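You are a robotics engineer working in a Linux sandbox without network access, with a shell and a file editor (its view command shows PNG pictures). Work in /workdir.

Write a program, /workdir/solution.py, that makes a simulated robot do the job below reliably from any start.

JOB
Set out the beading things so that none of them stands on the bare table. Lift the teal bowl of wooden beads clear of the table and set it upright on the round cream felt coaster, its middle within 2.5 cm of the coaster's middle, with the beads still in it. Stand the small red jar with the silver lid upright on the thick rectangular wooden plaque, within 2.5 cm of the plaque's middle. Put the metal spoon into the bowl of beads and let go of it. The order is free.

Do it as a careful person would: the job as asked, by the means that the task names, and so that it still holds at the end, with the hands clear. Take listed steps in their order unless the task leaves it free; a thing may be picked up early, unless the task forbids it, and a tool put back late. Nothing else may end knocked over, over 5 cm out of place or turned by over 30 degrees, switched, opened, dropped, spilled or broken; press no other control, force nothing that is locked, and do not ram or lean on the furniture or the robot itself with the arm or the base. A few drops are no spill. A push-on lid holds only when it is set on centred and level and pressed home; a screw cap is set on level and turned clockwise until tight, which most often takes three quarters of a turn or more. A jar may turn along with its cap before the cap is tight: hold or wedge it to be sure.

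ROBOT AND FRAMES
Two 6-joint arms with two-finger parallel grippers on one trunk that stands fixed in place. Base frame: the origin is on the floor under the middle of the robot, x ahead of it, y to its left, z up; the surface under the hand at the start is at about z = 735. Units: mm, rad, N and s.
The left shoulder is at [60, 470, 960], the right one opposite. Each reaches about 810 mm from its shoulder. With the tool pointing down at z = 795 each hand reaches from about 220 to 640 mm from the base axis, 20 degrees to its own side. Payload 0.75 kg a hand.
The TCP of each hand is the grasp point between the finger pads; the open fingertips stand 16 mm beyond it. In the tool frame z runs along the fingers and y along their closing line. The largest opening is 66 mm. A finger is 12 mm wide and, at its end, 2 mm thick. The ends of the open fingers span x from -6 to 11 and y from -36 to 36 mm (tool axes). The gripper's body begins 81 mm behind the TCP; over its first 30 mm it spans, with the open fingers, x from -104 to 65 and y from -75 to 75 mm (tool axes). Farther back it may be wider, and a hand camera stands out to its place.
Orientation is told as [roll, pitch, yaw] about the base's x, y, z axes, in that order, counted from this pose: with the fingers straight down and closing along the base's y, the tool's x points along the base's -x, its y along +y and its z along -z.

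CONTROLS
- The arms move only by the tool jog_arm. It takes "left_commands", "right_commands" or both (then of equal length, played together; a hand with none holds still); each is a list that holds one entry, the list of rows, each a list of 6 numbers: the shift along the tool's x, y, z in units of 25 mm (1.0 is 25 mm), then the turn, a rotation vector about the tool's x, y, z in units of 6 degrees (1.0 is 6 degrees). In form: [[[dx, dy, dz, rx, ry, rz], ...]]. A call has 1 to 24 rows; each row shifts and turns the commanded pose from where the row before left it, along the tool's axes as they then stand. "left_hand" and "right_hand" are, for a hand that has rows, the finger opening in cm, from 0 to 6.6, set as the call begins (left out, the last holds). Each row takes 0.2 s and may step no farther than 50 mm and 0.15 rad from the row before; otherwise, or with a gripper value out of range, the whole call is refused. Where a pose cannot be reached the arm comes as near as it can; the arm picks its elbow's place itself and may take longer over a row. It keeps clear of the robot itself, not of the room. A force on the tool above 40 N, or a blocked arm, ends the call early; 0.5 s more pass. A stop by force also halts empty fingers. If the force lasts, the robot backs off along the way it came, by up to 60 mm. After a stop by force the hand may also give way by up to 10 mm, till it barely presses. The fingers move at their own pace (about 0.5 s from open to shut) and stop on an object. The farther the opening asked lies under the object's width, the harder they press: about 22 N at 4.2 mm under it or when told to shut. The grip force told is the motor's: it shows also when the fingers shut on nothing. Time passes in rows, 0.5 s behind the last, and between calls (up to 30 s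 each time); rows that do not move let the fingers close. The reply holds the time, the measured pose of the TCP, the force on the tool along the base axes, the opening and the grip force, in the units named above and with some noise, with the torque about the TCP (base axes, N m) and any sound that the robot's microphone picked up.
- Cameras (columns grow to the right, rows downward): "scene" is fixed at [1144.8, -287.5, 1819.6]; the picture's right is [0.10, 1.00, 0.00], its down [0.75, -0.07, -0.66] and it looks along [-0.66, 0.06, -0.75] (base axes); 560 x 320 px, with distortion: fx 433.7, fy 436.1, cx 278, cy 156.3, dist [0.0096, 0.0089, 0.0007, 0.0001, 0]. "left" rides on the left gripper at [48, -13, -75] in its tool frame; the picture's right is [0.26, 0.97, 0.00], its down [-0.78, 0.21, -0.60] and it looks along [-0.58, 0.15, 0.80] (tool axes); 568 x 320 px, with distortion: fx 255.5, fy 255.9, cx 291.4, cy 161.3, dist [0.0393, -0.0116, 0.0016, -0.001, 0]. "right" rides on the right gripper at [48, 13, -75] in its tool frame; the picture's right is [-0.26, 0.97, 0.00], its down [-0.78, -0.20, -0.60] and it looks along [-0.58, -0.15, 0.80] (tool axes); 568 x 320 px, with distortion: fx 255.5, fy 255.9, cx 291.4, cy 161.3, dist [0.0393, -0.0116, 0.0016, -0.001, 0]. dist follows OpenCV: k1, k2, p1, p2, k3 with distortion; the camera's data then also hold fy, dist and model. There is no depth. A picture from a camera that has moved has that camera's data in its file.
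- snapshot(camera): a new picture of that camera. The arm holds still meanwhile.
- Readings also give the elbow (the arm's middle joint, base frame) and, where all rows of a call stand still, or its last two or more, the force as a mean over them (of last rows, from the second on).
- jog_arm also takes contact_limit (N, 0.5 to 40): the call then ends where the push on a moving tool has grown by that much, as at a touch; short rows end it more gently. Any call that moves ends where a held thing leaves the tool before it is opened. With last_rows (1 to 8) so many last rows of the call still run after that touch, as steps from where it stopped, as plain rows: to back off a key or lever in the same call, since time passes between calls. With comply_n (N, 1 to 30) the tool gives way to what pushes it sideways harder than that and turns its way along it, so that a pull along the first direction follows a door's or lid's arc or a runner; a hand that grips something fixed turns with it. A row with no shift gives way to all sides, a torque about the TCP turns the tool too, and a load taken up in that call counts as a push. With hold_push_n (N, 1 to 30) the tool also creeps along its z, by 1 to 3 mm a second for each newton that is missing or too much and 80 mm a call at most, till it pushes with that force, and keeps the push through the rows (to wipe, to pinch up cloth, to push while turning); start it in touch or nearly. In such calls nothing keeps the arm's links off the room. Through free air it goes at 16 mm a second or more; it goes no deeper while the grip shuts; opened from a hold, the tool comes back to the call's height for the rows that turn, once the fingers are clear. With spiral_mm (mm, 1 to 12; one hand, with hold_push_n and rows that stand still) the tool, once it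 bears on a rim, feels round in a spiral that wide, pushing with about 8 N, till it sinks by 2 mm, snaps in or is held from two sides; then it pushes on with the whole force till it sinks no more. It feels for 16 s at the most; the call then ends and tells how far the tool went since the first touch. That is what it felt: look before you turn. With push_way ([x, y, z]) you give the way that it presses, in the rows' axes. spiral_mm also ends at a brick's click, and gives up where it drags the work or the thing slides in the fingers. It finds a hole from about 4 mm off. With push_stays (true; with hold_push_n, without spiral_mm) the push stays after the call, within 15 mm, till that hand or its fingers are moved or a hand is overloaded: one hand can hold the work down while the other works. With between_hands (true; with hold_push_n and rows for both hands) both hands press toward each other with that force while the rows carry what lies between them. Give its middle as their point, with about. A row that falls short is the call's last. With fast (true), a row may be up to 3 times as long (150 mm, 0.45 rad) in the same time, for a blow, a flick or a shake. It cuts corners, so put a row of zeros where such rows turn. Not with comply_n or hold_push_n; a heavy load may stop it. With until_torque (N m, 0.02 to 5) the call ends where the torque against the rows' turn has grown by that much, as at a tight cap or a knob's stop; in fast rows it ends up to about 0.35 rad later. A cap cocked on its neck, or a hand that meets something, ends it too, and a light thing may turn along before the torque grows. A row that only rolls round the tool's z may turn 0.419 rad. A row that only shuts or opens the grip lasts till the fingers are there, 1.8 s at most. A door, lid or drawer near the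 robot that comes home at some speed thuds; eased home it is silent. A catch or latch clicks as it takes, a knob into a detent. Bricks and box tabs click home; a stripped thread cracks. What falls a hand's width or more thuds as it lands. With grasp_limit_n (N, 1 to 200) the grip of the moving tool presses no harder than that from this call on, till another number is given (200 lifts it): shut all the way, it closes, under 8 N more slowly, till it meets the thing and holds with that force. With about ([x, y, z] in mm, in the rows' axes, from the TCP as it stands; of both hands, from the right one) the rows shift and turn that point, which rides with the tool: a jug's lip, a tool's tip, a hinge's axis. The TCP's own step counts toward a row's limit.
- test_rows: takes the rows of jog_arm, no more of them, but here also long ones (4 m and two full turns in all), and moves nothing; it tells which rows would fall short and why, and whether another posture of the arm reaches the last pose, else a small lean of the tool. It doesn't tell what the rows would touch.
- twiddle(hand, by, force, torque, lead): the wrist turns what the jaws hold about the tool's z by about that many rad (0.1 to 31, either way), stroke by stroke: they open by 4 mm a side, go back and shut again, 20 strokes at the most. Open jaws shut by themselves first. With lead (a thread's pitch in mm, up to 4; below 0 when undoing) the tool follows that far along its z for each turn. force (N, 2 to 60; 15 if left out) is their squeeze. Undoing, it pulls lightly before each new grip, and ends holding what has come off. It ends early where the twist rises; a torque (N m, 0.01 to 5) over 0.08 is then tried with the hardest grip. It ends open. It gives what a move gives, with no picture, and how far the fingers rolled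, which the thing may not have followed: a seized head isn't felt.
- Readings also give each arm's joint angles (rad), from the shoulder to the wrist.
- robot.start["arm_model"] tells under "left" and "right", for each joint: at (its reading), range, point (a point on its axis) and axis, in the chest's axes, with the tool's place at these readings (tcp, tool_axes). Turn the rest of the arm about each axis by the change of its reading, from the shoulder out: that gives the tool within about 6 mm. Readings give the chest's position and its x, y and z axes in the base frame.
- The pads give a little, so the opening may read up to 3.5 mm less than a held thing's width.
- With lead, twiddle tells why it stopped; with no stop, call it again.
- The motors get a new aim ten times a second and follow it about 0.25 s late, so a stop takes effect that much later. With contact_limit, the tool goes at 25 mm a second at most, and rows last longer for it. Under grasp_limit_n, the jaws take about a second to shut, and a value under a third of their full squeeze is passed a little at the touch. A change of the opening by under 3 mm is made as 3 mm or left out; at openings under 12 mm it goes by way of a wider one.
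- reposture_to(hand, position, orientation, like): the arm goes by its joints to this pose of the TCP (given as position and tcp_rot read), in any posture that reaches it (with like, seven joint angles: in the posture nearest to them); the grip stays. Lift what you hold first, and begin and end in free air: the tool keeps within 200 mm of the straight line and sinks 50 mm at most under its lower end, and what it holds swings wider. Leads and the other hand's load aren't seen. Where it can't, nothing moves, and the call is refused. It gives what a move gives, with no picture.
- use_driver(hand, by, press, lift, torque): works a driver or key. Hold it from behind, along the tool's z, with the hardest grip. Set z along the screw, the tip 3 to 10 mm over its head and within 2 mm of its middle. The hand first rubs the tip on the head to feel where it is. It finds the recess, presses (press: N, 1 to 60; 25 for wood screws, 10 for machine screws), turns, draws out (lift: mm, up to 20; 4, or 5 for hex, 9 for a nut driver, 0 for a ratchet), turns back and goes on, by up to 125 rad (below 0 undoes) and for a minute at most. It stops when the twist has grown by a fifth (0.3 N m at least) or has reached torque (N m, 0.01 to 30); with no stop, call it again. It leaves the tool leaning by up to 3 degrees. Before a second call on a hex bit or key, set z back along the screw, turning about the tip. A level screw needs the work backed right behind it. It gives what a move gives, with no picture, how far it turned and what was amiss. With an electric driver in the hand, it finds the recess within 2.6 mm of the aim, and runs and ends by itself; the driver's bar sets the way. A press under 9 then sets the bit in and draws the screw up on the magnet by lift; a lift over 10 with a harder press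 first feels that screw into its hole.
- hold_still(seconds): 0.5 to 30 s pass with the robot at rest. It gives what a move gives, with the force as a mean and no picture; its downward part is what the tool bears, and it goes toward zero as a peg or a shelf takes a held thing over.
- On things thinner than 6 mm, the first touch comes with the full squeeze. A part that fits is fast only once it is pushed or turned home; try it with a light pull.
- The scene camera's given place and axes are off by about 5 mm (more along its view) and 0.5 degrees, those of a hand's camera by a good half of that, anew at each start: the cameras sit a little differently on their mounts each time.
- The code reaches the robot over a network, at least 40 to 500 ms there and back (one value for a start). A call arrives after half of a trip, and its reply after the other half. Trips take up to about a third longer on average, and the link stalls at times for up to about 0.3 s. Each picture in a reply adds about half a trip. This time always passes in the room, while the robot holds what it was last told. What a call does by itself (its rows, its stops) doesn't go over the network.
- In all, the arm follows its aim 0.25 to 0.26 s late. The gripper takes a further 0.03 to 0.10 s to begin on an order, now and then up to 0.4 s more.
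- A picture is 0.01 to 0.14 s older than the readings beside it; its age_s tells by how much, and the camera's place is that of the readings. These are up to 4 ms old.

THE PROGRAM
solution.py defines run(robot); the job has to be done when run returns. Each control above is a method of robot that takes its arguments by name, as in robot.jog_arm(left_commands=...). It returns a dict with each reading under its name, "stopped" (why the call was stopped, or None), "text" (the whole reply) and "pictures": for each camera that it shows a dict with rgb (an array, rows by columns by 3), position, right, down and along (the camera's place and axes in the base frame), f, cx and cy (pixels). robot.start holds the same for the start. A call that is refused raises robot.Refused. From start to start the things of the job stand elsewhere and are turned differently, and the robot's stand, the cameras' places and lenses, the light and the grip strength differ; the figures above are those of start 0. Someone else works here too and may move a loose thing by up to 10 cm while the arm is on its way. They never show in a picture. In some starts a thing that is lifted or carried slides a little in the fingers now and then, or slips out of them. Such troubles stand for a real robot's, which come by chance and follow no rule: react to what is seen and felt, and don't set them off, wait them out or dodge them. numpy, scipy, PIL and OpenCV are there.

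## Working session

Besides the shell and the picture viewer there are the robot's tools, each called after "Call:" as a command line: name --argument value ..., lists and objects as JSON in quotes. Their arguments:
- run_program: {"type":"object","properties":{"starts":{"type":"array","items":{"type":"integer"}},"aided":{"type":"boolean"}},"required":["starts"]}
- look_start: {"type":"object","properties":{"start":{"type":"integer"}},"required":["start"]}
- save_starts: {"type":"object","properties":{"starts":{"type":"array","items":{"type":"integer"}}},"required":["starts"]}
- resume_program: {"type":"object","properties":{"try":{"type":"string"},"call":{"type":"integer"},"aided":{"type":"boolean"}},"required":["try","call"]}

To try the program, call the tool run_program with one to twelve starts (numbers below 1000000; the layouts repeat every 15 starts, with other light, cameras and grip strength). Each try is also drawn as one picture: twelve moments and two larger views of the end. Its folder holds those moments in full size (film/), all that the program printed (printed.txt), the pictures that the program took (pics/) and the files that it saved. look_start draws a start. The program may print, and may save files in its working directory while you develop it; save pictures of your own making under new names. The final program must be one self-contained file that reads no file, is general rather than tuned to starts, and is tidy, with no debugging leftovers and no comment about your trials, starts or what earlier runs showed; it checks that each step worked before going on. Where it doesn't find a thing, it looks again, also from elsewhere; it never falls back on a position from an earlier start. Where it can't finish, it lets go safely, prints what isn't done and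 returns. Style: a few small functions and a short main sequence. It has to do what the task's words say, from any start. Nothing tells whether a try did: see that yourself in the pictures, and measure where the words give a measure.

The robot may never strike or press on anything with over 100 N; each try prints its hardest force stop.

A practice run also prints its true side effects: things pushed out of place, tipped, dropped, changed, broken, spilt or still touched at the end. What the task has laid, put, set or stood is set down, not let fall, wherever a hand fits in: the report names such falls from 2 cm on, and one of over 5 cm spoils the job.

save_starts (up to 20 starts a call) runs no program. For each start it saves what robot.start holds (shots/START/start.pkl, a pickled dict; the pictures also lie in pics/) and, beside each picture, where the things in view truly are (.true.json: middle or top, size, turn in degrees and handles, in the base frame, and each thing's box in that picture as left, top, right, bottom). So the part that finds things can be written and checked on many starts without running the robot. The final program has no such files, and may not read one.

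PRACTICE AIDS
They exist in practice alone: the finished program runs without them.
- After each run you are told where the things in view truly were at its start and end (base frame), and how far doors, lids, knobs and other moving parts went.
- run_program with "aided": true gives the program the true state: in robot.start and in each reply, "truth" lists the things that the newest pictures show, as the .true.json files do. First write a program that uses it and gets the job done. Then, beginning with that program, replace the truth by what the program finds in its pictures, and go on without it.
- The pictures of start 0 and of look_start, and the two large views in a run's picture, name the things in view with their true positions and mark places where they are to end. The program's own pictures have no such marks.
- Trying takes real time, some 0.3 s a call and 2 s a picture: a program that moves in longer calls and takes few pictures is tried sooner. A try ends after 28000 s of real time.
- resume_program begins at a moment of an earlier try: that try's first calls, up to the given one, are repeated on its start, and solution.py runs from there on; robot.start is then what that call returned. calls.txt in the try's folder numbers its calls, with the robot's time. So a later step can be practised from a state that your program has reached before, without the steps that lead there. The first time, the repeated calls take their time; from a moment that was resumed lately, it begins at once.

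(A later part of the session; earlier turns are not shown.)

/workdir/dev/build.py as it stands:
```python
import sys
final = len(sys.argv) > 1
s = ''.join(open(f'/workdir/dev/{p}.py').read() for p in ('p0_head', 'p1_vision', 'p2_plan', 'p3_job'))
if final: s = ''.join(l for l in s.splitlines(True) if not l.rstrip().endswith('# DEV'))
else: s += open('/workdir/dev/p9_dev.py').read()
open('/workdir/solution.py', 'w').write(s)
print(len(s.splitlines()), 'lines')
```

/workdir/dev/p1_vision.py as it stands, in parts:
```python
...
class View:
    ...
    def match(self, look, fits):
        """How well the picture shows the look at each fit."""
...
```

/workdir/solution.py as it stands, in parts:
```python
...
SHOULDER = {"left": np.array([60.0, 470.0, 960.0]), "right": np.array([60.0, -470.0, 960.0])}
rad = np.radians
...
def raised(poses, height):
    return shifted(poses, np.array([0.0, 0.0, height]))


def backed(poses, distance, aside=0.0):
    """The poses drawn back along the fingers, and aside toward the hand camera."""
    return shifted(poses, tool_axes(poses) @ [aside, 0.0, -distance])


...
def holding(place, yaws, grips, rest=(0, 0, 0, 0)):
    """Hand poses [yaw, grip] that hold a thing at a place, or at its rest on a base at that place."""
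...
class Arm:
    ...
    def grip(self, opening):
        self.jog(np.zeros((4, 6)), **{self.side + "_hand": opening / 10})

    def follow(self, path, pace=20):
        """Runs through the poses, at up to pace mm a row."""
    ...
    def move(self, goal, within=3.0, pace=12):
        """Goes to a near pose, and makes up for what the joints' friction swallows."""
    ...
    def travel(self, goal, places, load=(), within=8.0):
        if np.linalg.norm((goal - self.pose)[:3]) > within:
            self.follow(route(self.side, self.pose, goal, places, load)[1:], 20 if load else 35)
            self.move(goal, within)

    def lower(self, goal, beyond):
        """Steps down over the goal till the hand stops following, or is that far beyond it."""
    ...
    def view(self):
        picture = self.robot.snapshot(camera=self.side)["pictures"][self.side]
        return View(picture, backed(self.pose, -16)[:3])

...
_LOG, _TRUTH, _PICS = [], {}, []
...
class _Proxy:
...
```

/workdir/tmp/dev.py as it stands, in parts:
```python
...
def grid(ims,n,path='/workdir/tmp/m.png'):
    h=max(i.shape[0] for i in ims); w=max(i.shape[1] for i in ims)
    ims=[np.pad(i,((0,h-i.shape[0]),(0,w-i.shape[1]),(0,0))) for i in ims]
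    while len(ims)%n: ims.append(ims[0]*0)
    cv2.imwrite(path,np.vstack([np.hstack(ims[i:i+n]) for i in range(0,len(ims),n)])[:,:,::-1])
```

```bash
cd /workdir; cat > tmp/lg.py <<'E'
import sys,re,glob
# usage: lg.py RUN [from to]  : condensed; with range: full lines
d=glob.glob(f'/workdir/runs/{sys.argv[1]}*')[0]; L=[l.rstrip() for l in open(d+'/printed.txt') if l.strip()]
n=0
for l in L:
    m=re.match(r'\s*#(\d+)',l)
    if m: n=int(m.group(1))
    l=re.sub(r'np\.float64\(([-\d.]+?\.\d\d)\d*\)',r'\1',l); l=re.sub(r' +',' ',l).replace('[ ','[').replace(' ]',']').replace(', ',',')
    if len(sys.argv)>3:
        if int(sys.argv[2])<=n<=int(sys.argv[3]) and not l.startswith('search'): print(l[:200])
    elif not l.startswith((' #','#','search')) or 'STOP' in l or 'sound' in l: print(n,l[:200])
E
python tmp/lg.py 009_start0; echo; python tmp/lg.py 009_start1; echo;  python tmp/lg.py 009_start2
```

```text
4 plan Plan(cost=1.01,name='jar',side='right',grip=array([4.39,0. ,40.66,0. ,-0.3 ,0.]),pick_yaw=np.float64(0.0),put_yaw=0.26,spot=None)
6 sight plaque [553.55 -149.47 732.83 0.14] 0.94 err [6.5 -2.5] z -2.2 tyaw -171.0
10 sight jar [469.63 -420.96 731.02 -0.25] 1.05 err [9.6 -3.] z -4.0 tyaw 44.0
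13 sight jar [465.22 -421.08 730.61 0.02] 0.82 err [5.2 -3.1] z -4.4 tyaw 44.0
15 grasp jar [469.61 -421.08 775.66 0. -0.3 -0.] [-2.01 0.48 -0.16 -0. 0.01 -0.]
25 lower [31.7 26.6 25.7 25.6]
25 put jar [557.76 -148.37 791.66 0. -0.3 0.26] [-0.86 0.47 25.64 0. -0. 0.]
32 plan Plan(cost=0.66,name='bowl',side='right',grip=array([0. ,-64. ,43. ,0.28,0. ,0.]),pick_yaw=6.02,put_yaw=np.float64(0.0),spot=None)
35 sight coaster [452.92 -299.45 734.98 -0.3] 0.72 err [4.9 -5.4] z -0.0 tyaw 2.0
40 sight bowl [296.66 -27.12 733.95 -0.04] 0.75 err [-2.3 -4.1] z -1.1 tyaw 97.0
43 sight bowl [299.37 -29.31 732.67 -0.09] 0.66 err [0.4 -6.3] z -2.3 tyaw 97.0
45 grasp bowl [282.81 -91.13 778. 0.28 -0. -0.26] [-0.81 -1.27 -0.2 -0.01 0. -0.01]
67 lower [29.6 28.2 25. 22. 19.5 16.3 12.9 9.7 5.1 3.4 0.9 -1.1 -2.6 -3.7 -4.2]
67 put bowl [452.88 -364.16 790. 0.28 0. 0.] [2.72 -0.34 -4.2 0. -0.01 -0.]
74 plan Plan(cost=1.58,name='spoon',side='right',grip=array([-20.5 ,0. ,15.8 ,0. ,0.16,3.14]),pick_yaw=4.58,put_yaw=3.14,spot=None)
77 sight bowl [458.67 -303.45 745.18 -0.34] 0.7 err [1.7 -2.5] z -1.8 tyaw 107.0
80 sight spoon [426.33 -96.02 731.7 4.55] 1.07 err [2.3 14.] z -3.3 tyaw -96.0
82 sight spoon [427.16 -99.4 731.57 4.63] 0.83 err [3.2 10.6] z -3.4 tyaw -96.0
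102 lower [17.8 19.2 18.7 18.7 18.8 19.7 19.6 19.6 16.2 13.7 13.2 8.7 4. 2. 0.4 0.3]
111 lower [0.2 0.1 0.4 0.4 0.4 0.3 0.3 0.2 0.3]
111 grasp spoon [428.82 -78.96 750.8 0. 0.16 1.49] [1.48 0.86 0.3 -0. -0.01 0.]
133 lower [28.3 26. 22.7 20.2 18.6 14.9 12.4 10.2 7.7 6.2 3.2 1.8 0.5 -0.4]
133 put spoon [496.2 -302.94 807.33 0. -0.23 -0.] [1.3 0.34 -0.43 -0. -0.01 0.]

4 plan Plan(cost=0.86,name='jar',side='right',grip=array([2.6 ,0. ,40.23,0. ,-0.17,0.]),pick_yaw=0.52,put_yaw=5.75,spot=None)
6 sight plaque [527.89 -284.37 735.55 2.19] 1.08 err [4.9 -4.4] z 0.6 tyaw 125.0
9 sight jar [335.83 -288.38 731.8 0.06] 0.9 err [7.8 2.6] z -3.2 tyaw 145.0
12 sight jar [332.27 -286.73 731.18 0.15] 0.62 err [4.3 4.3] z -3.8 tyaw 145.0
15 grasp jar [334.52 -285.43 775.23 0. -0.17 0.52] [1.68 1.23 0.07 0. -0.01 -0.]
33 lower [32.4 29.1 27.9 24.4 21.5 18.1 16.2 11.9 8.6 5.9 3.4 1.8 1.7]
33 put jar [530.08 -285.3 791.23 0. -0.17 -0.52] [1.02 -0.4 1.67 0. -0.01 -0.]
40 plan Plan(cost=0.49,name='bowl',side='right',grip=array([0. ,-64. ,43. ,0.28,0. ,0.]),pick_yaw=0.52,put_yaw=0.26,spot=None)
42 sight coaster [319.1 -179.31 734.86 0.08] 0.82 err [-5.9 -6.3] z -0.1 tyaw 108.0
45 sight bowl [325.27 5.63 733.18 0.15] 0.81 err [-0.7 -5.4] z -1.8 tyaw -151.0
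47 sight bowl [326.23 7.46 732.12 0.05] 0.7 err [0.2 -3.5] z -2.9 tyaw -151.0
49 grasp bowl [358.23 -47.97 778. 0.28 0. 0.52] [-0.53 -0.63 1.3 -0. 0. 0.]
70 lower [32.1 31.9 31.5 31.6 28.7 24.8 22.2 21.3 18.2 16.3 12.2 10. 8.7 5.8 4.4 4.1]
70 put bowl [335.63 -241.24 790. 0.28 0. 0.26] [0.77 -0.86 4.1 -0. -0. -0.]
77 plan Plan(cost=3.72,name='spoon',side='right',grip=array([-22.94,-2.12,15.07,0.14,-0.31,0.]),pick_yaw=0.08,put_yaw=6.02,spot=None)
81 sight bowl [323.04 -178.38 744.76 -0.22] 1.01 err [4. -2.4] z -2.2 tyaw -165.0
84 sight spoon [575.73 -46.18 735.21 0.08] 1.43 err [7.7 -0.2] z 0.2 tyaw 5.0
86 sight spoon [581.49 -42.22 732.93 0.07] 1.32 err [13.5 3.8] z -2.1 tyaw 5.0
93 lower [15. 15. 10.4 6.1 5.5 4.7]
102 lower [3.4 3.5 3.5 3.5 3.6 3.7 3.7 3.7 3.7]
102 grasp spoon [558.73 -45.83 750.07 0.14 -0.31 0.07] [2.17 -0.27 3.73 0. -0. -0.]
103  #103 r t172.9 n4 [559.4,-42.9,753.1] [9 -18 1] F [-0.6,0.8,0.6] w 6.8 0.1 STOP stopped in row 1 (right hand): the force on the tool passed its limit at 40 N (the readings are from after the stop); th
107 Trying again: stopped in row 1 (right hand): the force on the tool passed its limit at 40 N (the readings are from after the stop); the commanded pose is now the measured one
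109 plan Plan(cost=3.75,name='spoon',side='right',grip=array([-22.94,-2.12,15.07,0.14,-0.31,0.]),pick_yaw=0.04,put_yaw=6.02,spot=None)
112 sight bowl [323.43 -177.92 745.94 -0.16] 0.98 err [4.4 -1.9] z -1.1 tyaw -165.0
115 sight spoon [571.41 -45.73 734.59 0.05] 1.4 err [4.4 -0.7] z 0.6 tyaw 3.0
117 sight spoon [578.49 -42.07 733.41 0.04] 1.36 err [11.5 2.9] z -0.6 tyaw 3.0
124 lower [14.3 11. 9. 6.3 5.1 5.]
133 lower [3.6 3.5 3.6 3.6 3.6 3.4 3.5 3.5 3.4]
133 grasp spoon [555.65 -45.07 750.07 0.14 -0.31 0.04] [0.75 0.97 3.43 0. -0. 0.]
157 lower [30. 25.4 23.5 22.1 19.6 16.4 13.7 10.6 6.8 3.6 1.3 -1.1 -2.7 -5.4]
157 put spoon [283.64 -169.45 807.57 0.13 0.07 -0.31] [0.26 -0.25 -5.37 0.01 -0. -0.]

4 plan Plan(cost=0.80,name='jar',side='right',grip=array([4.39,0. ,40.66,0. ,-0.3 ,0.]),pick_yaw=0.26,put_yaw=np.float64(0.0),spot=None)
6 sight plaque [555.05 -269.25 735.23 1.79] 0.96 err [0.1 -3.2] z 0.2 tyaw 100.0
9 sight jar [405.12 -333.15 734.59 -0.01] 1.01 err [5.1 1.8] z -0.4 tyaw -38.0
12 sight jar [403.05 -335.91 733.68 -0.02] 0.79 err [3.1 -0.9] z -1.3 tyaw -38.0
14 grasp jar [407.29 -334.78 775.66 0. -0.3 0.26] [-0.29 0.18 -1.06 -0.01 0.01 0.01]
30 lower [31.2 31. 30.8 30.6 29.9 29.7 29.7 29.4 28.7]
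30 put jar [573.93 -266.37 791.66 0. -0.3 0.] [0.87 -1.63 28.74 -0. -0.01 0.]
37 plan Plan(cost=0.48,name='bowl',side='right',grip=array([0. ,-64. ,43. ,0.28,0. ,0.]),pick_yaw=np.float64(0.0),put_yaw=0.26,spot=None)
39 sight coaster [321.09 -222.27 735.78 -0.03] 0.69 err [0.1 -9.3] z 0.8 tyaw -146.0
42 sight bowl [346.34 38.67 733.34 -0.14] 0.71 err [-1.7 -9.3] z -1.7 tyaw -63.0
44 sight bowl [348.5 43.94 733.29 0.05] 0.6 err [0.5 -4.1] z -1.7 tyaw -63.0
48 Trying again: the bowl is not where it was
51 plan Plan(cost=0.48,name='bowl',side='right',grip=array([0. ,-64. ,43. ,0.28,0. ,0.]),pick_yaw=np.float64(0.0),put_yaw=0.26,spot=None)
53 sight coaster [318.87 -220.76 735.43 -0.13] 0.72 err [-2.1 -7.8] z 0.4 tyaw -146.0
56 sight bowl [351.45 41. 732.28 -0.05] 0.7 err [3.5 -7.] z -2.7 tyaw -63.0
58 sight bowl [349.88 43.18 731.62 -0.33] 0.6 err [1.9 -4.8] z -3.4 tyaw -63.0
60 grasp bowl [349.88 -20.82 778. 0.28 0. -0.] [1.32 -1.48 0.5 -0. 0. -0.01]
79 lower [33.7 32.8 33. 30. 27.4 24.2 23.4 20.7 17.5 13.6 11.2 9. 7.5 6.6]
79 put bowl [335.02 -285.96 790. 0.28 0. 0.26] [3.38 0.16 6.6 -0. -0.01 -0.]
85 plan Plan(cost=4.95,name='spoon',side='right',grip=array([-22.94,4.19,14.63,-0.28,-0.31,0.]),pick_yaw=1.86,put_yaw=2.09,spot=None)
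89 sight bowl [313.55 -219.68 747.37 0.13] 1.03 err [-3.4 0.3] z 0.4 tyaw -45.0
92 sight spoon [519.5 -6.73 734.62 1.89] 1.37 err [-1.5 -5.7] z -0.4 tyaw 106.0
94 sight spoon [521.28 -3.15 733.42 1.89] 1.33 err [0.3 -2.2] z -1.6 tyaw 106.0
101 lower [15.9 13.2 10.1 5.3 5.4 5.4]
110 lower [3.2 3.1 3.1 3.3 3.3 3.2 3.3 3.2 3.1]
110 grasp spoon [524.53 -26.25 749.63 -0.28 -0.31 1.89] [2.37 1.35 3.07 -0.01 -0. -0.]
122 Trying again: the spoon has slipped out
125 plan Plan(cost=1357.33,name='spoon',side='left',grip=array([-41.31,6. ,9.59,-0.56,-0.79,0.]),pick_yaw=5.43,put_yaw=6.02,spot=array([400.,-100.,735.,0.]))
125 Trying again: the spoon is out of reach
126 plan Plan(cost=1304.38,name='spoon',side='left',grip=array([-41.31,6. ,9.59,-0.56,-0.79,0.]),pick_yaw=5.45,put_yaw=6.02,spot=array([400.,-100.,735.,0.]))
126 Trying again: the spoon is out of reach
127 plan Plan(cost=1365.15,name='spoon',side='left',grip=array([-41.31,6. ,9.59,-0.56,-0.79,0.]),pick_yaw=5.45,put_yaw=6.02,spot=array([400.,-100.,735.,0.]))
127 Trying again: the spoon is out of reach
128 plan Plan(cost=1406.22,name='spoon',side='left',grip=array([-41.31,6. ,9.59,-0.56,-0.79,0.]),pick_yaw=5.44,put_yaw=6.02,spot=array([400.,-100.,735.,0.]))
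128 Trying again: the spoon is out of reach
129 plan Plan(cost=1322.99,name='spoon',side='left',grip=array([-41.31,6. ,9.59,-0.56,-0.79,0.]),pick_yaw=5.46,put_yaw=6.02,spot=array([400.,-100.,735.,0.]))
129 Trying again: the spoon is out of reach
```

```bash
cd /workdir; python tmp/lg.py 009_start0 15 28; echo; python tmp/lg.py 009_start2 14 33; echo; python tmp/lg.py 009_start2 110 124;  echo; python tmp/lg.py 009_start0 82 104
```

```text
 #15 r t34.5 n5 [467.6,-420.6,775.5] [0 -17 0] F [-12.1,-1.6,5.8] w 66.0 0.1
grasp jar [469.61 -421.08 775.66 0. -0.3 -0.] [-2.01 0.48 -0.16 -0. 0.01 -0.]
 #16 r t36.4 n4 [468.9,-419.7,775.5] [0 -17 0] F [-7.5,-0.2,5.2] w 47.8 22.2 HELD jar [10. 1. 5.] tilt 0
 #17 r t38.0 n4 [464.2,-422.7,802.5] [0 -15 0] F [-3.5,0.7,-11.6] w 48.0 22.0 HELD jar [10. -0. 28.] tilt 9
 #18 r t39.3 n2 [469.3,-421.9,816.4] [0 -17 0] F [-1.8,-1.5,-11.4] w 48.0 21.9 HELD jar [11. 0. 27.] tilt 11
 #19 r t43.6 n17 [564.2,-150.6,838.8] [-1 -19 15] F [-21.4,-14.1,-0.2] w 48.0 22.2 HELD jar [10. 0. 27.] tilt 13
 #20 r t44.8 n2 [560.5,-148.0,825.2] [0 -17 15] F [-5.2,-4.4,2.9] w 48.0 21.9 HELD jar [10. 0. 27.] tilt 12
 #21 r t45.9 n1 [560.0,-147.7,823.4] [0 -17 15] F [6.0,2.9,5.1] w 48.0 22.4 HELD jar [11. 0. 27.] tilt 12
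#22 snap scene {'bowl': (299,-23,763,0),'coaster': (448,-294,741,0),'jar': (558,-148,794,12),'plaque': (547,-147,743,0),'spoon': (424,-110,742,0)}
 #23 r t47.9 n1 [557.0,-148.6,818.3] [0 -17 15] F [6.6,4.3,4.6] w 48.0 21.7 HELD jar [10. 0. 27.] tilt 11
 #24 r t49.0 n1 [556.4,-148.2,817.4] [0 -17 15] F [1.7,0.3,5.4] w 48.0 22.0 HELD jar [10. -0. 28.] tilt 11
 #25 r t50.0 n1 [556.9,-147.9,817.3] [0 -17 15] F [-12.9,-9.7,7.8] w 48.0 22.1 HELD jar [11. -1. 27.] tilt 11
lower [31.7 26.6 25.7 25.6]
put jar [557.76 -148.37 791.66 0. -0.3 0.26] [-0.86 0.47 25.64 0. -0. 0.]
 #26 r t53.1 n4 [557.8,-148.0,817.5] [0 -17 15] F [1.6,-0.2,-0.2] w 66.0 0.1
 #27 r t55.6 n8 [532.8,-154.2,878.0] [-1 -16 15] F [20.8,13.3,-3.2] w 66.0 0.1
 #28 r t57.0 n3 [529.6,-153.8,901.8] [0 -17 15] F [20.6,14.9,-1.9] w 66.0 0.0

 #14 r t29.8 n5 [407.0,-334.6,774.6] [0 -16 15] F [-7.2,-4.2,6.6] w 66.0 0.0
grasp jar [407.29 -334.78 775.66 0. -0.3 0.26] [-0.29 0.18 -1.06 -0.01 0.01 0.01]
 #15 r t31.4 n4 [408.2,-333.7,774.9] [0 -17 16] F [-5.1,-2.1,3.6] w 47.7 32.8 HELD jar [10. -1. 4.] tilt 0
 #16 r t33.5 n4 [402.7,-336.6,807.7] [0 -15 15] F [2.0,2.2,-10.0] w 48.1 33.3 HELD jar [22. -3. 32.] tilt 6
 #17 r t34.4 n1 [406.1,-336.5,815.9] [0 -17 14] F [-0.4,-2.5,-11.3] w 48.1 32.7 HELD jar [22. -2. 32.] tilt 6
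 #18 r t38.2 n16 [562.5,-267.3,836.3] [1 -19 0] F [-15.4,-8.5,1.0] w 48.1 33.0 HELD jar [22. -3. 32.] tilt 6
 #19 r t39.2 n2 [560.2,-267.3,823.2] [0 -17 0] F [-15.4,-7.7,2.3] w 48.1 32.4 HELD jar [23. -3. 32.] tilt 5
#20 snap scene {'bowl': (348,48,763,0),'coaster': (321,-213,741,0),'jar': (548,-270,786,5),'plaque': (555,-266,743,0),'spoon': (521,-1,742,0)}
 #21 r t43.5 n16 [573.3,-265.0,822.9] [0 -17 0] F [-17.0,-7.5,2.9] w 48.0 32.8 HELD jar [23. -2. 32.] tilt 5
#22 snap scene {'bowl': (348,48,763,0),'coaster': (321,-213,741,0),'jar': (561,-267,786,5),'plaque': (555,-266,743,0),'spoon': (521,-1,742,0)}
 #23 r t44.9 n1 [574.6,-265.1,822.7] [0 -17 0] F [-15.7,-7.0,3.6] w 48.0 32.4 HELD jar [23. -2. 31.] tilt 5
 #24 r t45.7 n1 [577.9,-265.6,822.5] [0 -18 0] F [10.6,4.6,8.7] w 47.9 32.3 HELD jar [25. -3. 30.] tilt 5
 #25 r t46.5 n1 [577.4,-265.8,822.3] [0 -18 0] F [9.2,3.1,8.7] w 47.9 31.7 HELD jar [25. -2. 30.] tilt 4
 #26 r t47.4 n1 [575.0,-266.9,821.6] [0 -17 0] F [14.9,6.0,10.1] w 47.7 31.2 HELD jar [24. -2. 31.] tilt 3
 #27 r t48.2 n1 [574.5,-267.4,821.4] [0 -17 0] F [-3.5,-2.9,9.0] w 47.5 30.9 HELD jar [24. -2. 31.] tilt 3
 #28 r t49.1 n1 [574.1,-267.2,821.4] [0 -17 0] F [-8.1,-5.3,9.8] w 47.5 30.7 HELD jar [23. -2. 31.] tilt 3
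 #29 r t50.0 n1 [574.2,-267.4,821.1] [0 -17 0] F [-2.5,-2.8,15.4] w 47.5 31.1 HELD jar [23. -2. 31.] tilt 3
 #30 r t50.8 n1 [574.8,-268.0,820.4] [0 -17 0] F [-4.1,-3.7,17.7] w 47.4 30.4 HELD jar [24. -1. 30.] tilt 2
lower [31.2 31. 30.8 30.6 29.9 29.7 29.7 29.4 28.7]
put jar [573.93 -266.37 791.66 0. -0.3 0.] [0.87 -1.63 28.74 -0. -0.01 0.]
 #31 r t52.4 n4 [567.1,-267.6,801.4] [-1 -15 1] F [-3.3,-1.9,3.5] w 66.0 0.1
 #32 r t54.6 n8 [541.2,-267.8,869.0] [-2 -14 1] F [13.9,5.5,-5.1] w 66.0 0.1
 #33 r t55.7 n2 [540.7,-267.2,884.7] [-1 -14 1] F [1.5,0.7,-8.1] w 66.0 0.1

 #110 r t167.5 n1 [526.9,-24.9,752.7] [-17 -17 114] F [16.0,10.0,15.1] w 13.2 0.1
lower [3.2 3.1 3.1 3.3 3.3 3.2 3.3 3.2 3.1]
grasp spoon [524.53 -26.25 749.63 -0.28 -0.31 1.89] [2.37 1.35 3.07 -0.01 -0. -0.]
 #111 r t169.1 n4 [526.0,-24.6,751.8] [-17 -17 114] F [-3.5,-6.5,15.7] w 6.0 33.0 HELD spoon [-20. -2. 18.] tilt 4
 #112 r t170.6 n4 [513.0,-31.2,752.1] [-13 -16 113] F [17.7,12.6,-4.5] w 6.0 32.7 HELD spoon [-20. -2. 17.] tilt 10
 #113 r t172.0 n4 [517.5,-28.4,777.9] [-15 -17 113] F [-0.5,-0.2,-8.5] w 1.6 32.9 HELD spoon [-21. 0. 14.] tilt 78
 #114 r t173.1 n2 [524.0,-24.4,795.4] [-17 -17 114] F [21.4,19.0,-5.7] w 1.6 33.3 HELD spoon [-22. 1. 12.] tilt 76
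 #115 r t174.2 n1 [524.9,-26.6,794.0] [-17 -17 114] F [-2.5,-0.8,-5.5] w 1.6 33.1 HELD spoon [-22. 0. 12.] tilt 76
 #116 r t179.7 n24 [336.1,-254.9,846.1] [-17 4 125] F [7.2,5.2,0.5] w 1.6 33.0 HELD spoon [-22. 2. 14.] tilt 79
 #117 r t180.5 n1 [333.4,-254.6,843.7] [-16 4 125] F [0.8,-0.1,3.5] w 1.6 32.6 HELD spoon [-22. 2. 14.] tilt 79
 #118 r t181.3 n1 [329.5,-257.1,836.8] [-15 5 125] F [-1.1,-3.1,3.0] w 1.6 32.9 HELD spoon [-22. 3. 14.] tilt 81
#119 snap scene {'bowl': (317,-220,775,0),'coaster': (321,-212,741,0),'jar': (561,-271,784,0),'plaque': (555,-266,743,0),'spoon': (318,-240,821,81)}
 #120 r t183.4 n4 [329.1,-257.3,836.4] [-14 5 125] F [-2.9,-3.9,3.4] w 29.6 0.0
 #121 r t185.7 n8 [303.2,-268.2,912.1] [-13 5 125] F [0.6,0.0,-8.9] w 29.6 0.0
 #122 r t187.3 n4 [303.0,-267.4,914.5] [-13 5 125] F [4.5,2.1,-5.8] w 65.6 0.0
Trying again: the spoon has slipped out
 #123 r t191.2 n16 [331.1,-357.3,990.0] [-15 -12 65] F [2.5,1.4,-8.4] w 65.6 0.0
 #124 r t195.0 n16 [330.7,-446.6,1067.4] [1 -25 0] F [2.6,1.8,-8.7] w 65.6 0.1

#82 snap right
sight spoon [427.16 -99.4 731.57 4.63] 0.83 err [3.2 10.6] z -3.4 tyaw -96.0
 #83 r t152.7 n4 [430.7,-66.8,795.7] [0 9 81] F [-18.1,-22.4,2.7] w 30.0 0.0
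 #84 r t154.2 n3 [424.8,-77.3,760.1] [0 10 85] F [12.3,14.6,-1.2] w 30.0 0.0
 #85 r t155.3 n1 [426.5,-82.4,756.8] [1 10 86] F [17.9,20.9,-6.1] w 30.0 0.0
 #86 r t156.3 n1 [427.5,-82.7,760.2] [1 10 85] F [-3.0,-3.0,-9.3] w 30.0 0.0
 #87 r t157.3 n1 [430.0,-79.0,768.6] [0 9 85] F [10.9,11.3,-6.9] w 30.0 0.1
 #88 r t158.4 n1 [431.7,-77.3,770.0] [0 8 85] F [16.7,18.1,-4.6] w 30.0 0.0
 #89 r t159.4 n1 [429.9,-78.0,769.5] [0 9 85] F [16.9,18.6,-4.5] w 30.0 0.1
 #90 r t160.4 n1 [428.7,-79.0,769.5] [0 9 86] F [-3.9,-4.1,-2.8] w 30.0 0.1
 #91 r t161.5 n1 [428.9,-78.7,769.6] [0 9 86] F [4.3,4.3,-0.4] w 30.0 0.0
 #92 r t162.5 n1 [429.4,-78.0,770.5] [0 9 85] F [-15.4,-17.4,0.8] w 30.0 0.0
 #93 r t163.6 n1 [430.1,-77.0,770.4] [-1 8 85] F [-3.0,-3.6,1.4] w 30.0 0.1
 #94 r t164.7 n1 [428.5,-78.0,770.4] [0 9 85] F [-16.4,-18.4,3.8] w 30.0 0.0
 #95 r t165.8 n1 [427.8,-78.8,767.0] [0 9 85] F [-17.8,-20.1,2.7] w 30.0 0.0
 #96 r t166.9 n1 [428.0,-78.4,764.5] [0 9 85] F [-18.5,-19.7,3.8] w 30.0 0.0
 #97 r t167.9 n1 [429.7,-77.1,764.0] [0 9 85] F [-1.9,-0.5,5.2] w 30.0 0.1
 #98 r t168.9 n1 [429.1,-78.9,759.5] [0 9 85] F [5.6,7.5,3.8] w 30.0 0.0
 #99 r t170.0 n1 [427.9,-81.5,754.8] [0 9 85] F [-17.9,-18.6,3.5] w 30.0 0.1
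 #100 r t171.0 n1 [429.6,-79.2,752.8] [0 9 85] F [-18.9,-20.8,4.5] w 30.0 0.1
 #101 r t172.1 n1 [430.2,-78.8,751.2] [0 9 85] F [-9.5,-10.0,7.5] w 30.0 0.0
 #102 r t173.1 n1 [430.6,-78.7,751.1] [0 9 85] F [9.9,11.7,10.3] w 29.5 0.0
lower [17.8 19.2 18.7 18.7 18.8 19.7 19.6 19.6 16.2 13.7 13.2 8.7 4. 2. 0.4 0.3]
 #103 r t174.9 n4 [431.3,-78.3,751.0] [0 9 85] F [1.3,0.9,8.7] w 14.6 2.7
 #104 r t176.0 n1 [431.2,-78.3,750.9] [0 8 85] F [7.1,8.6,9.7] w 14.4 2.1
```

```bash
cd /workdir; python dev/build.py; cat >> solution.py <<'E'
def run(robot):
    import io, contextlib
    out = []
    with contextlib.redirect_stdout(io.StringIO()):
        robot = _Proxy(robot)
        arm = Arm(robot, 'right')
        def rel():
            r = robot.last; p = np.array(r['right_position']); R = Rotation.from_euler('xyz', r['right_tcp_rot']).as_matrix() * [-1, 1, -1]
            return f"{np.round(R.T @ (_TRUTH['jar']['centre'] - p))} t{_TRUTH['jar']['tilt']} w{r['right_grip_width']}"
        for dx, pitch, z in ((0, -17, 55), (6, -17, 55), (-6, -17, 55), (6, 0, 55), (0, -17, 45), (6, -17, 55)):
            j = np.array([*_TRUTH['jar']['centre'][:2], 735, 0.])
            az = np.arctan2(*(j[:3] - SHOULDER['right'])[1::-1])
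            g = holding(j, az, backed(np.array([dx, 0, z, 0, rad(pitch), 0]), -15))[0, 0]
            arm.travel(backed(g, 90), {}); arm.move(backed(g, 55)); arm.move(g)
            arm.grip(0); s = f'dx {dx} p {pitch} z {z}: ' + rel()
            if len(out) < 2: arm.view()
            try:
                arm.follow([raised(g, 50)], 12); s += ' | ' + rel()
                arm.move(raised(g, 50)); s += ' | ' + rel()
                if len(out) < 2: arm.view()
                arm.lower(g, 8)
            except Trouble as t: s += str(t)
            arm.grip(66); arm.move(backed(arm.pose, 90), 10)
            out.append(s)
    json.dump(_PICS, open('pics.json', 'w'), default=lambda o: np.asarray(o).tolist())
    print('\n'.join(out)); print('\n' * 1500)
E
```

```text
723 lines
```

Call:
run_program --starts '[0,2,8]' --aided true

```text
start 0: the program ran to its end; ended at 248 s after 183 calls; force stops 0; side effects: none; picture: runs/010_start0/film.png
truly, at the start (base frame, mm): wood bead bowl middle [299.0, -23.0, 763.0], turned 97.0 degrees; wool coaster middle [448.0, -294.0, 741.0], turned 2.0 degrees; bead jar middle [460.0, -418.0, 768.0], turned 44.0 degrees; wooden plaque middle [547.0, -147.0, 743.0], turned -171.0 degrees; bead spoon middle [424.0, -110.0, 742.0], turned -96.0 degrees; black caddy cup middle [537.0, 197.0, 827.0], turned -90.0 degrees; felt pen middle [535.0, 282.0, 860.0], turned -90.0 degrees; felt pen middle [587.0, 273.0, 860.0], turned -90.0 degrees; black caddy cup middle [643.0, 168.0, 827.0], turned -90.0 degrees; turning tool caddy basket middle [604.0, 236.0, 804.0], turned to -0.0 degrees (shut 0.0, open 360.0); felt pen middle [544.0, 334.0, 860.0], turned -90.0 degrees; felt pen middle [641.0, 253.0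, 860.0], turned -90.0 degrees; black caddy cup middle [565.0, 303.0, 827.0], turned -90.0 degrees; felt pen middle [596.0, 324.0, 860.0], turned -90.0 degrees; felt pen middle [693.0, 244.0, 860.0], turned -90.0 degrees; felt pen middle [651.0, 305.0, 860.0], turned -90.0 degrees
truly, at the end (base frame, mm): wood bead bowl middle [299.0, -23.0, 763.0], turned 97.0 degrees; wool coaster middle [448.0, -294.0, 741.0], turned 2.0 degrees; bead jar middle [487.0, -409.0, 768.0], turned 53.0 degrees; wooden plaque middle [547.0, -147.0, 743.0], turned -171.0 degrees; bead spoon middle [424.0, -110.0, 742.0], turned -96.0 degrees; black caddy cup middle [537.0, 197.0, 827.0], turned -90.0 degrees; chipboard picture postcard middle [580.0, -660.0, 736.0], turned -90.0 degrees; felt pen middle [535.0, 282.0, 860.0], turned -90.0 degrees; paper offcut middle [770.0, -460.0, 739.0], its own corners [[781.0, -399.0, 738.0], [732.0, -509.0, 738.0], [759.0, -521.0, 738.0], [808.0, -411.0, 738.0]], 100% lying open; felt pen middle [587.0, 273.0, 860.0], turned -90.0 degrees; black caddy cup middle [643.0, 168.0, 827.0], turned -90.0 degrees; turning tool caddy basket middle [604.0, 236.0, 804.0], turned to -0.0 degrees (shut 0.0, open 360.0); felt pen middle [544.0, 334.0, 860.0], turned -90.0 degrees; felt pen middle [641.0, 253.0, 860.0], turned -90.0 degrees; black caddy cup middle [565.0, 303.0, 827.0], turned -90.0 degrees; washi tape middle [752.0, -653.0, 757.0], turned -50.0 degrees
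truly, parts that move: turning tool caddy basket turns from 0 (shut) to 360 (open) degrees: -0 at the start, -0 to -0 on the way, -0 at the end
dx 0 p -17 z 55: [8. 1. 7.] t0 w48.2 | [13. -1. 29.] t6 w49.0 | [14. -1. 28.] t7 w49.0
dx 6 p -17 z 55: [13.  1.  3.] t0 w47.0 | [12. -0.  3.] t1 w47.0 | [13.  0.  3.] t1 w47.0
dx -6 p -17 z 55: [0. 1. 8.] t0 w48.5 | [-0.  0.  7.] t1 w48.5 | [-0. -0.  8.] t0 w48.5
dx 6 p 0 z 55: [5. 1. 8.] t0 w48.2 | [ 5. -0.  8.] t2 w48.2 | [6. 0. 8.] t0 w48.2
dx 0 p -17 z 45: [ 3.  1. -3.] t0 w48.0 | [ 3.  0. -3.] t1 w48.0 | [ 3.  1. -4.] t1 w48.0
dx 6 p -17 z 55: [15.  0.  3.] t0 w46.8 | [15.  0.  3.] t1 w46.8 | [19.  4. 55.] t6 w47.5stopped in row 1 (right hand): the held thing left the tool; the commanded pose is now the measured one

start 2: the program ran to its end; ended at 222 s after 205 calls; force stops 0; side effects: none; picture: runs/010_start2/film.png
truly, at the start (base frame, mm): wood bead bowl middle [348.0, 48.0, 763.0], turned -63.0 degrees; wool coaster middle [321.0, -213.0, 741.0], turned -146.0 degrees; bead jar middle [400.0, -335.0, 768.0], turned -38.0 degrees; wooden plaque middle [555.0, -266.0, 743.0], turned 100.0 degrees; bead spoon middle [521.0, -1.0, 742.0], turned 106.0 degrees; black caddy cup middle [537.0, 247.0, 827.0], turned -90.0 degrees; felt pen middle [535.0, 332.0, 860.0], turned -90.0 degrees; felt pen middle [587.0, 323.0, 860.0], turned -90.0 degrees; black caddy cup middle [643.0, 218.0, 827.0], turned -90.0 degrees; felt pen middle [544.0, 384.0, 860.0], turned -90.0 degrees; turning tool caddy basket middle [604.0, 286.0, 804.0], turned to -0.0 degrees (shut 0.0, open 360.0); felt pen middle [641.0, 303.0, 860.0], turned -90.0 degrees; black caddy cup middle [565.0, 353.0, 827.0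], turned -90.0 degrees; felt pen middle [596.0, 374.0, 860.0], turned -90.0 degrees; felt pen middle [693.0, 294.0, 860.0], turned -90.0 degrees; felt pen middle [651.0, 355.0, 860.0], turned -90.0 degrees
truly, at the end (base frame, mm): wood bead bowl middle [348.0, 48.0, 763.0], turned -63.0 degrees; wool coaster middle [321.0, -213.0, 741.0], turned -146.0 degrees; bead jar middle [408.0, -339.0, 768.0], turned -37.0 degrees; wooden plaque middle [555.0, -266.0, 743.0], turned 100.0 degrees; bead spoon middle [521.0, -1.0, 742.0], turned 106.0 degrees; black caddy cup middle [537.0, 247.0, 827.0], turned -90.0 degrees; chipboard picture postcard middle [580.0, -610.0, 736.0], turned -90.0 degrees; felt pen middle [535.0, 332.0, 860.0], turned -90.0 degrees; felt pen middle [587.0, 323.0, 860.0], turned -90.0 degrees; black caddy cup middle [643.0, 218.0, 827.0], turned -90.0 degrees; paper offcut middle [770.0, -410.0, 739.0], its own corners [[781.0, -349.0, 738.0], [732.0, -459.0, 738.0], [759.0, -471.0, 738.0], [808.0, -361.0, 738.0]], 100% lying open; felt pen middle [544.0, 384.0, 860.0], turned -90.0 degrees; turning tool caddy basket middle [604.0, 286.0, 804.0], turned to -0.0 degrees (shut 0.0, open 360.0); felt pen middle [641.0, 303.0, 860.0], turned -90.0 degrees; black caddy cup middle [565.0, 353.0, 827.0], turned -90.0 degrees; felt pen middle [596.0, 374.0, 860.0], turned -90.0 degrees
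truly, parts that move: turning tool caddy basket turns from 0 (shut) to 360 (open) degrees: -0 at the start, -0 to -0 on the way, -0 at the end
dx 0 p -17 z 55: [ 6. -2.  5.] t0 w49.0 | [ 6. -1.  6.] t2 w49.0 | [ 7. -1.  5.] t0 w49.0
dx 6 p -17 z 55: [12. -1.  5.] t0 w47.1 | [12. -0.  5.] t1 w47.1 | [12. -0.  5.] t0 w47.1
dx -6 p -17 z 55: [ 3. -2.  8.] t0 w48.8 | [ 3. -1.  7.] t1 w48.8 | [ 3. -1.  7.] t1 w48.8
dx 6 p 0 z 55: [4. 1. 8.] t0 w48.8 | [4. 2. 8.] t2 w48.8 | [4. 1. 7.] t0 w48.8
dx 0 p -17 z 45: [ 4. -2. -4.] t0 w48.8 | [ 4. -1. -5.] t0 w48.8 | [ 4. -1. -5.] t1 w48.4
dx 6 p -17 z 55: [15. -1.  4.] t0 w45.6 | [15.  0.  4.] t2 w45.6 | [16. -0.  4.] t1 w45.6

start 8: the program ran to its end; ended at 224 s after 214 calls; force stops 0; side effects: none; picture: runs/010_start8/film.png
truly, at the start (base frame, mm): wood bead bowl middle [360.0, 30.0, 763.0], turned 81.0 degrees; wool coaster middle [312.0, -117.0, 741.0], turned 96.0 degrees; bead jar middle [396.0, -288.0, 768.0], turned -141.0 degrees; wooden plaque middle [538.0, -143.0, 743.0], turned 122.0 degrees; bead spoon middle [523.0, 67.0, 742.0], turned 156.0 degrees; black caddy cup middle [587.0, 247.0, 827.0], turned -90.0 degrees; black caddy cup middle [693.0, 218.0, 827.0], turned -90.0 degrees; turning tool caddy basket middle [654.0, 285.0, 804.0], turned to -0.0 degrees (shut 0.0, open 360.0)
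truly, at the end (base frame, mm): wood bead bowl middle [360.0, 30.0, 763.0], turned 81.0 degrees; wool coaster middle [312.0, -117.0, 741.0], turned 96.0 degrees; bead jar middle [478.0, -245.0, 768.0], turned -133.0 degrees; wooden plaque middle [538.0, -143.0, 743.0], turned 122.0 degrees; bead spoon middle [523.0, 67.0, 742.0], turned 156.0 degrees; black caddy cup middle [587.0, 247.0, 827.0], turned -90.0 degrees; paper offcut middle [820.0, -410.0, 739.0], its own corners [[831.0, -349.0, 738.0], [782.0, -459.0, 738.0], [809.0, -471.0, 738.0], [858.0, -361.0, 738.0]], 100% lying open; chipboard picture postcard middle [630.0, -610.0, 736.0], turned -90.0 degrees; black caddy cup middle [693.0, 218.0, 827.0], turned -90.0 degrees; turning tool caddy basket middle [654.0, 285.0, 804.0], turned to -0.0 degrees (shut 0.0, open 360.0); paper offcut middle [860.0, -210.0, 738.0], its own corners [[795.0, -154.0, 738.0], [828.0, -290.0, 738.0], [925.0, -266.0, 738.0], [892.0, -130.0, 738.0]], 100% lying open; paint bottle middle [800.0, -5.0, 784.0], turned -140.0 degrees
truly, parts that move: turning tool caddy basket turns from 0 (shut) to 360 (open) degrees: -0 at the start, -0 to -0 on the way, -0 at the end
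dx 0 p -17 z 55: [-76. -15.  30.] t0 w0.0 | [-73. -12.  67.] t0 w0.0 | [-64. -14.  79.] t0 w0.0
dx 6 p -17 z 55: [13.  3.  3.] t0 w47.5 | [14.  2.  3.] t2 w47.5 | [14.  2.  3.] t0 w47.5
dx -6 p -17 z 55: [2. 4. 8.] t1 w47.7 | [2. 3. 7.] t2 w47.7 | [2. 3. 7.] t0 w47.7
dx 6 p 0 z 55: [6. 1. 9.] t0 w47.7 | [ 6. -0.  8.] t2 w47.7 | [ 6. -0.  9.] t0 w47.7
dx 0 p -17 z 45: [ 4.  4. -4.] t0 w47.7 | [ 4.  2. -4.] t2 w47.7 | [ 4.  3. -4.] t1 w47.7
dx 6 p -17 z 55: [11.  3.  3.] t0 w47.5 | [11.  1.  3.] t2 w47.5 | [11.  2.  2.] t0 w47.5
```

```bash
cd /workdir; for d in runs/010_*; do echo $d; grep -v '^$' $d/printed.txt; done
```

```text
runs/010_start0
dx 0 p -17 z 55: [8. 1. 7.] t0 w48.2 | [13. -1. 29.] t6 w49.0 | [14. -1. 28.] t7 w49.0
dx 6 p -17 z 55: [13.  1.  3.] t0 w47.0 | [12. -0.  3.] t1 w47.0 | [13.  0.  3.] t1 w47.0
dx -6 p -17 z 55: [0. 1. 8.] t0 w48.5 | [-0.  0.  7.] t1 w48.5 | [-0. -0.  8.] t0 w48.5
dx 6 p 0 z 55: [5. 1. 8.] t0 w48.2 | [ 5. -0.  8.] t2 w48.2 | [6. 0. 8.] t0 w48.2
dx 0 p -17 z 45: [ 3.  1. -3.] t0 w48.0 | [ 3.  0. -3.] t1 w48.0 | [ 3.  1. -4.] t1 w48.0
dx 6 p -17 z 55: [15.  0.  3.] t0 w46.8 | [15.  0.  3.] t1 w46.8 | [19.  4. 55.] t6 w47.5stopped in row 1 (right hand): the held thing left the tool; the commanded pose is now the measured one
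runs/010_start2
dx 0 p -17 z 55: [ 6. -2.  5.] t0 w49.0 | [ 6. -1.  6.] t2 w49.0 | [ 7. -1.  5.] t0 w49.0
dx 6 p -17 z 55: [12. -1.  5.] t0 w47.1 | [12. -0.  5.] t1 w47.1 | [12. -0.  5.] t0 w47.1
dx -6 p -17 z 55: [ 3. -2.  8.] t0 w48.8 | [ 3. -1.  7.] t1 w48.8 | [ 3. -1.  7.] t1 w48.8
dx 6 p 0 z 55: [4. 1. 8.] t0 w48.8 | [4. 2. 8.] t2 w48.8 | [4. 1. 7.] t0 w48.8
dx 0 p -17 z 45: [ 4. -2. -4.] t0 w48.8 | [ 4. -1. -5.] t0 w48.8 | [ 4. -1. -5.] t1 w48.4
dx 6 p -17 z 55: [15. -1.  4.] t0 w45.6 | [15.  0.  4.] t2 w45.6 | [16. -0.  4.] t1 w45.6
runs/010_start8
dx 0 p -17 z 55: [-76. -15.  30.] t0 w0.0 | [-73. -12.  67.] t0 w0.0 | [-64. -14.  79.] t0 w0.0
dx 6 p -17 z 55: [13.  3.  3.] t0 w47.5 | [14.  2.  3.] t2 w47.5 | [14.  2.  3.] t0 w47.5
dx -6 p -17 z 55: [2. 4. 8.] t1 w47.7 | [2. 3. 7.] t2 w47.7 | [2. 3. 7.] t0 w47.7
dx 6 p 0 z 55: [6. 1. 9.] t0 w47.7 | [ 6. -0.  8.] t2 w47.7 | [ 6. -0.  9.] t0 w47.7
dx 0 p -17 z 45: [ 4.  4. -4.] t0 w47.7 | [ 4.  2. -4.] t2 w47.7 | [ 4.  3. -4.] t1 w47.7
dx 6 p -17 z 55: [11.  3.  3.] t0 w47.5 | [11.  1.  3.] t2 w47.5 | [11.  2.  2.] t0 w47.5
```

```bash
cd /workdir/tmp; python - <<'E'
import glob,cv2,os
from dev import grid
fs=sorted(glob.glob('/workdir/runs/010_start0/pics/*_right.png'))[1:]+sorted(glob.glob('/workdir/runs/009_start0/pics/*_right.png'))[1:]
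ims=[]
for f in fs:
    im=cv2.resize(cv2.imread(f)[:,:,::-1],None,fx=.6,fy=.6,interpolation=cv2.INTER_AREA)
    cv2.putText(im,f.split('/')[3][:3]+' '+os.path.basename(f)[:-4],(3,14),0,.5,(255,255,0),1); ims.append(im)
grid(ims,4)
E
```

```text
(no output)
```

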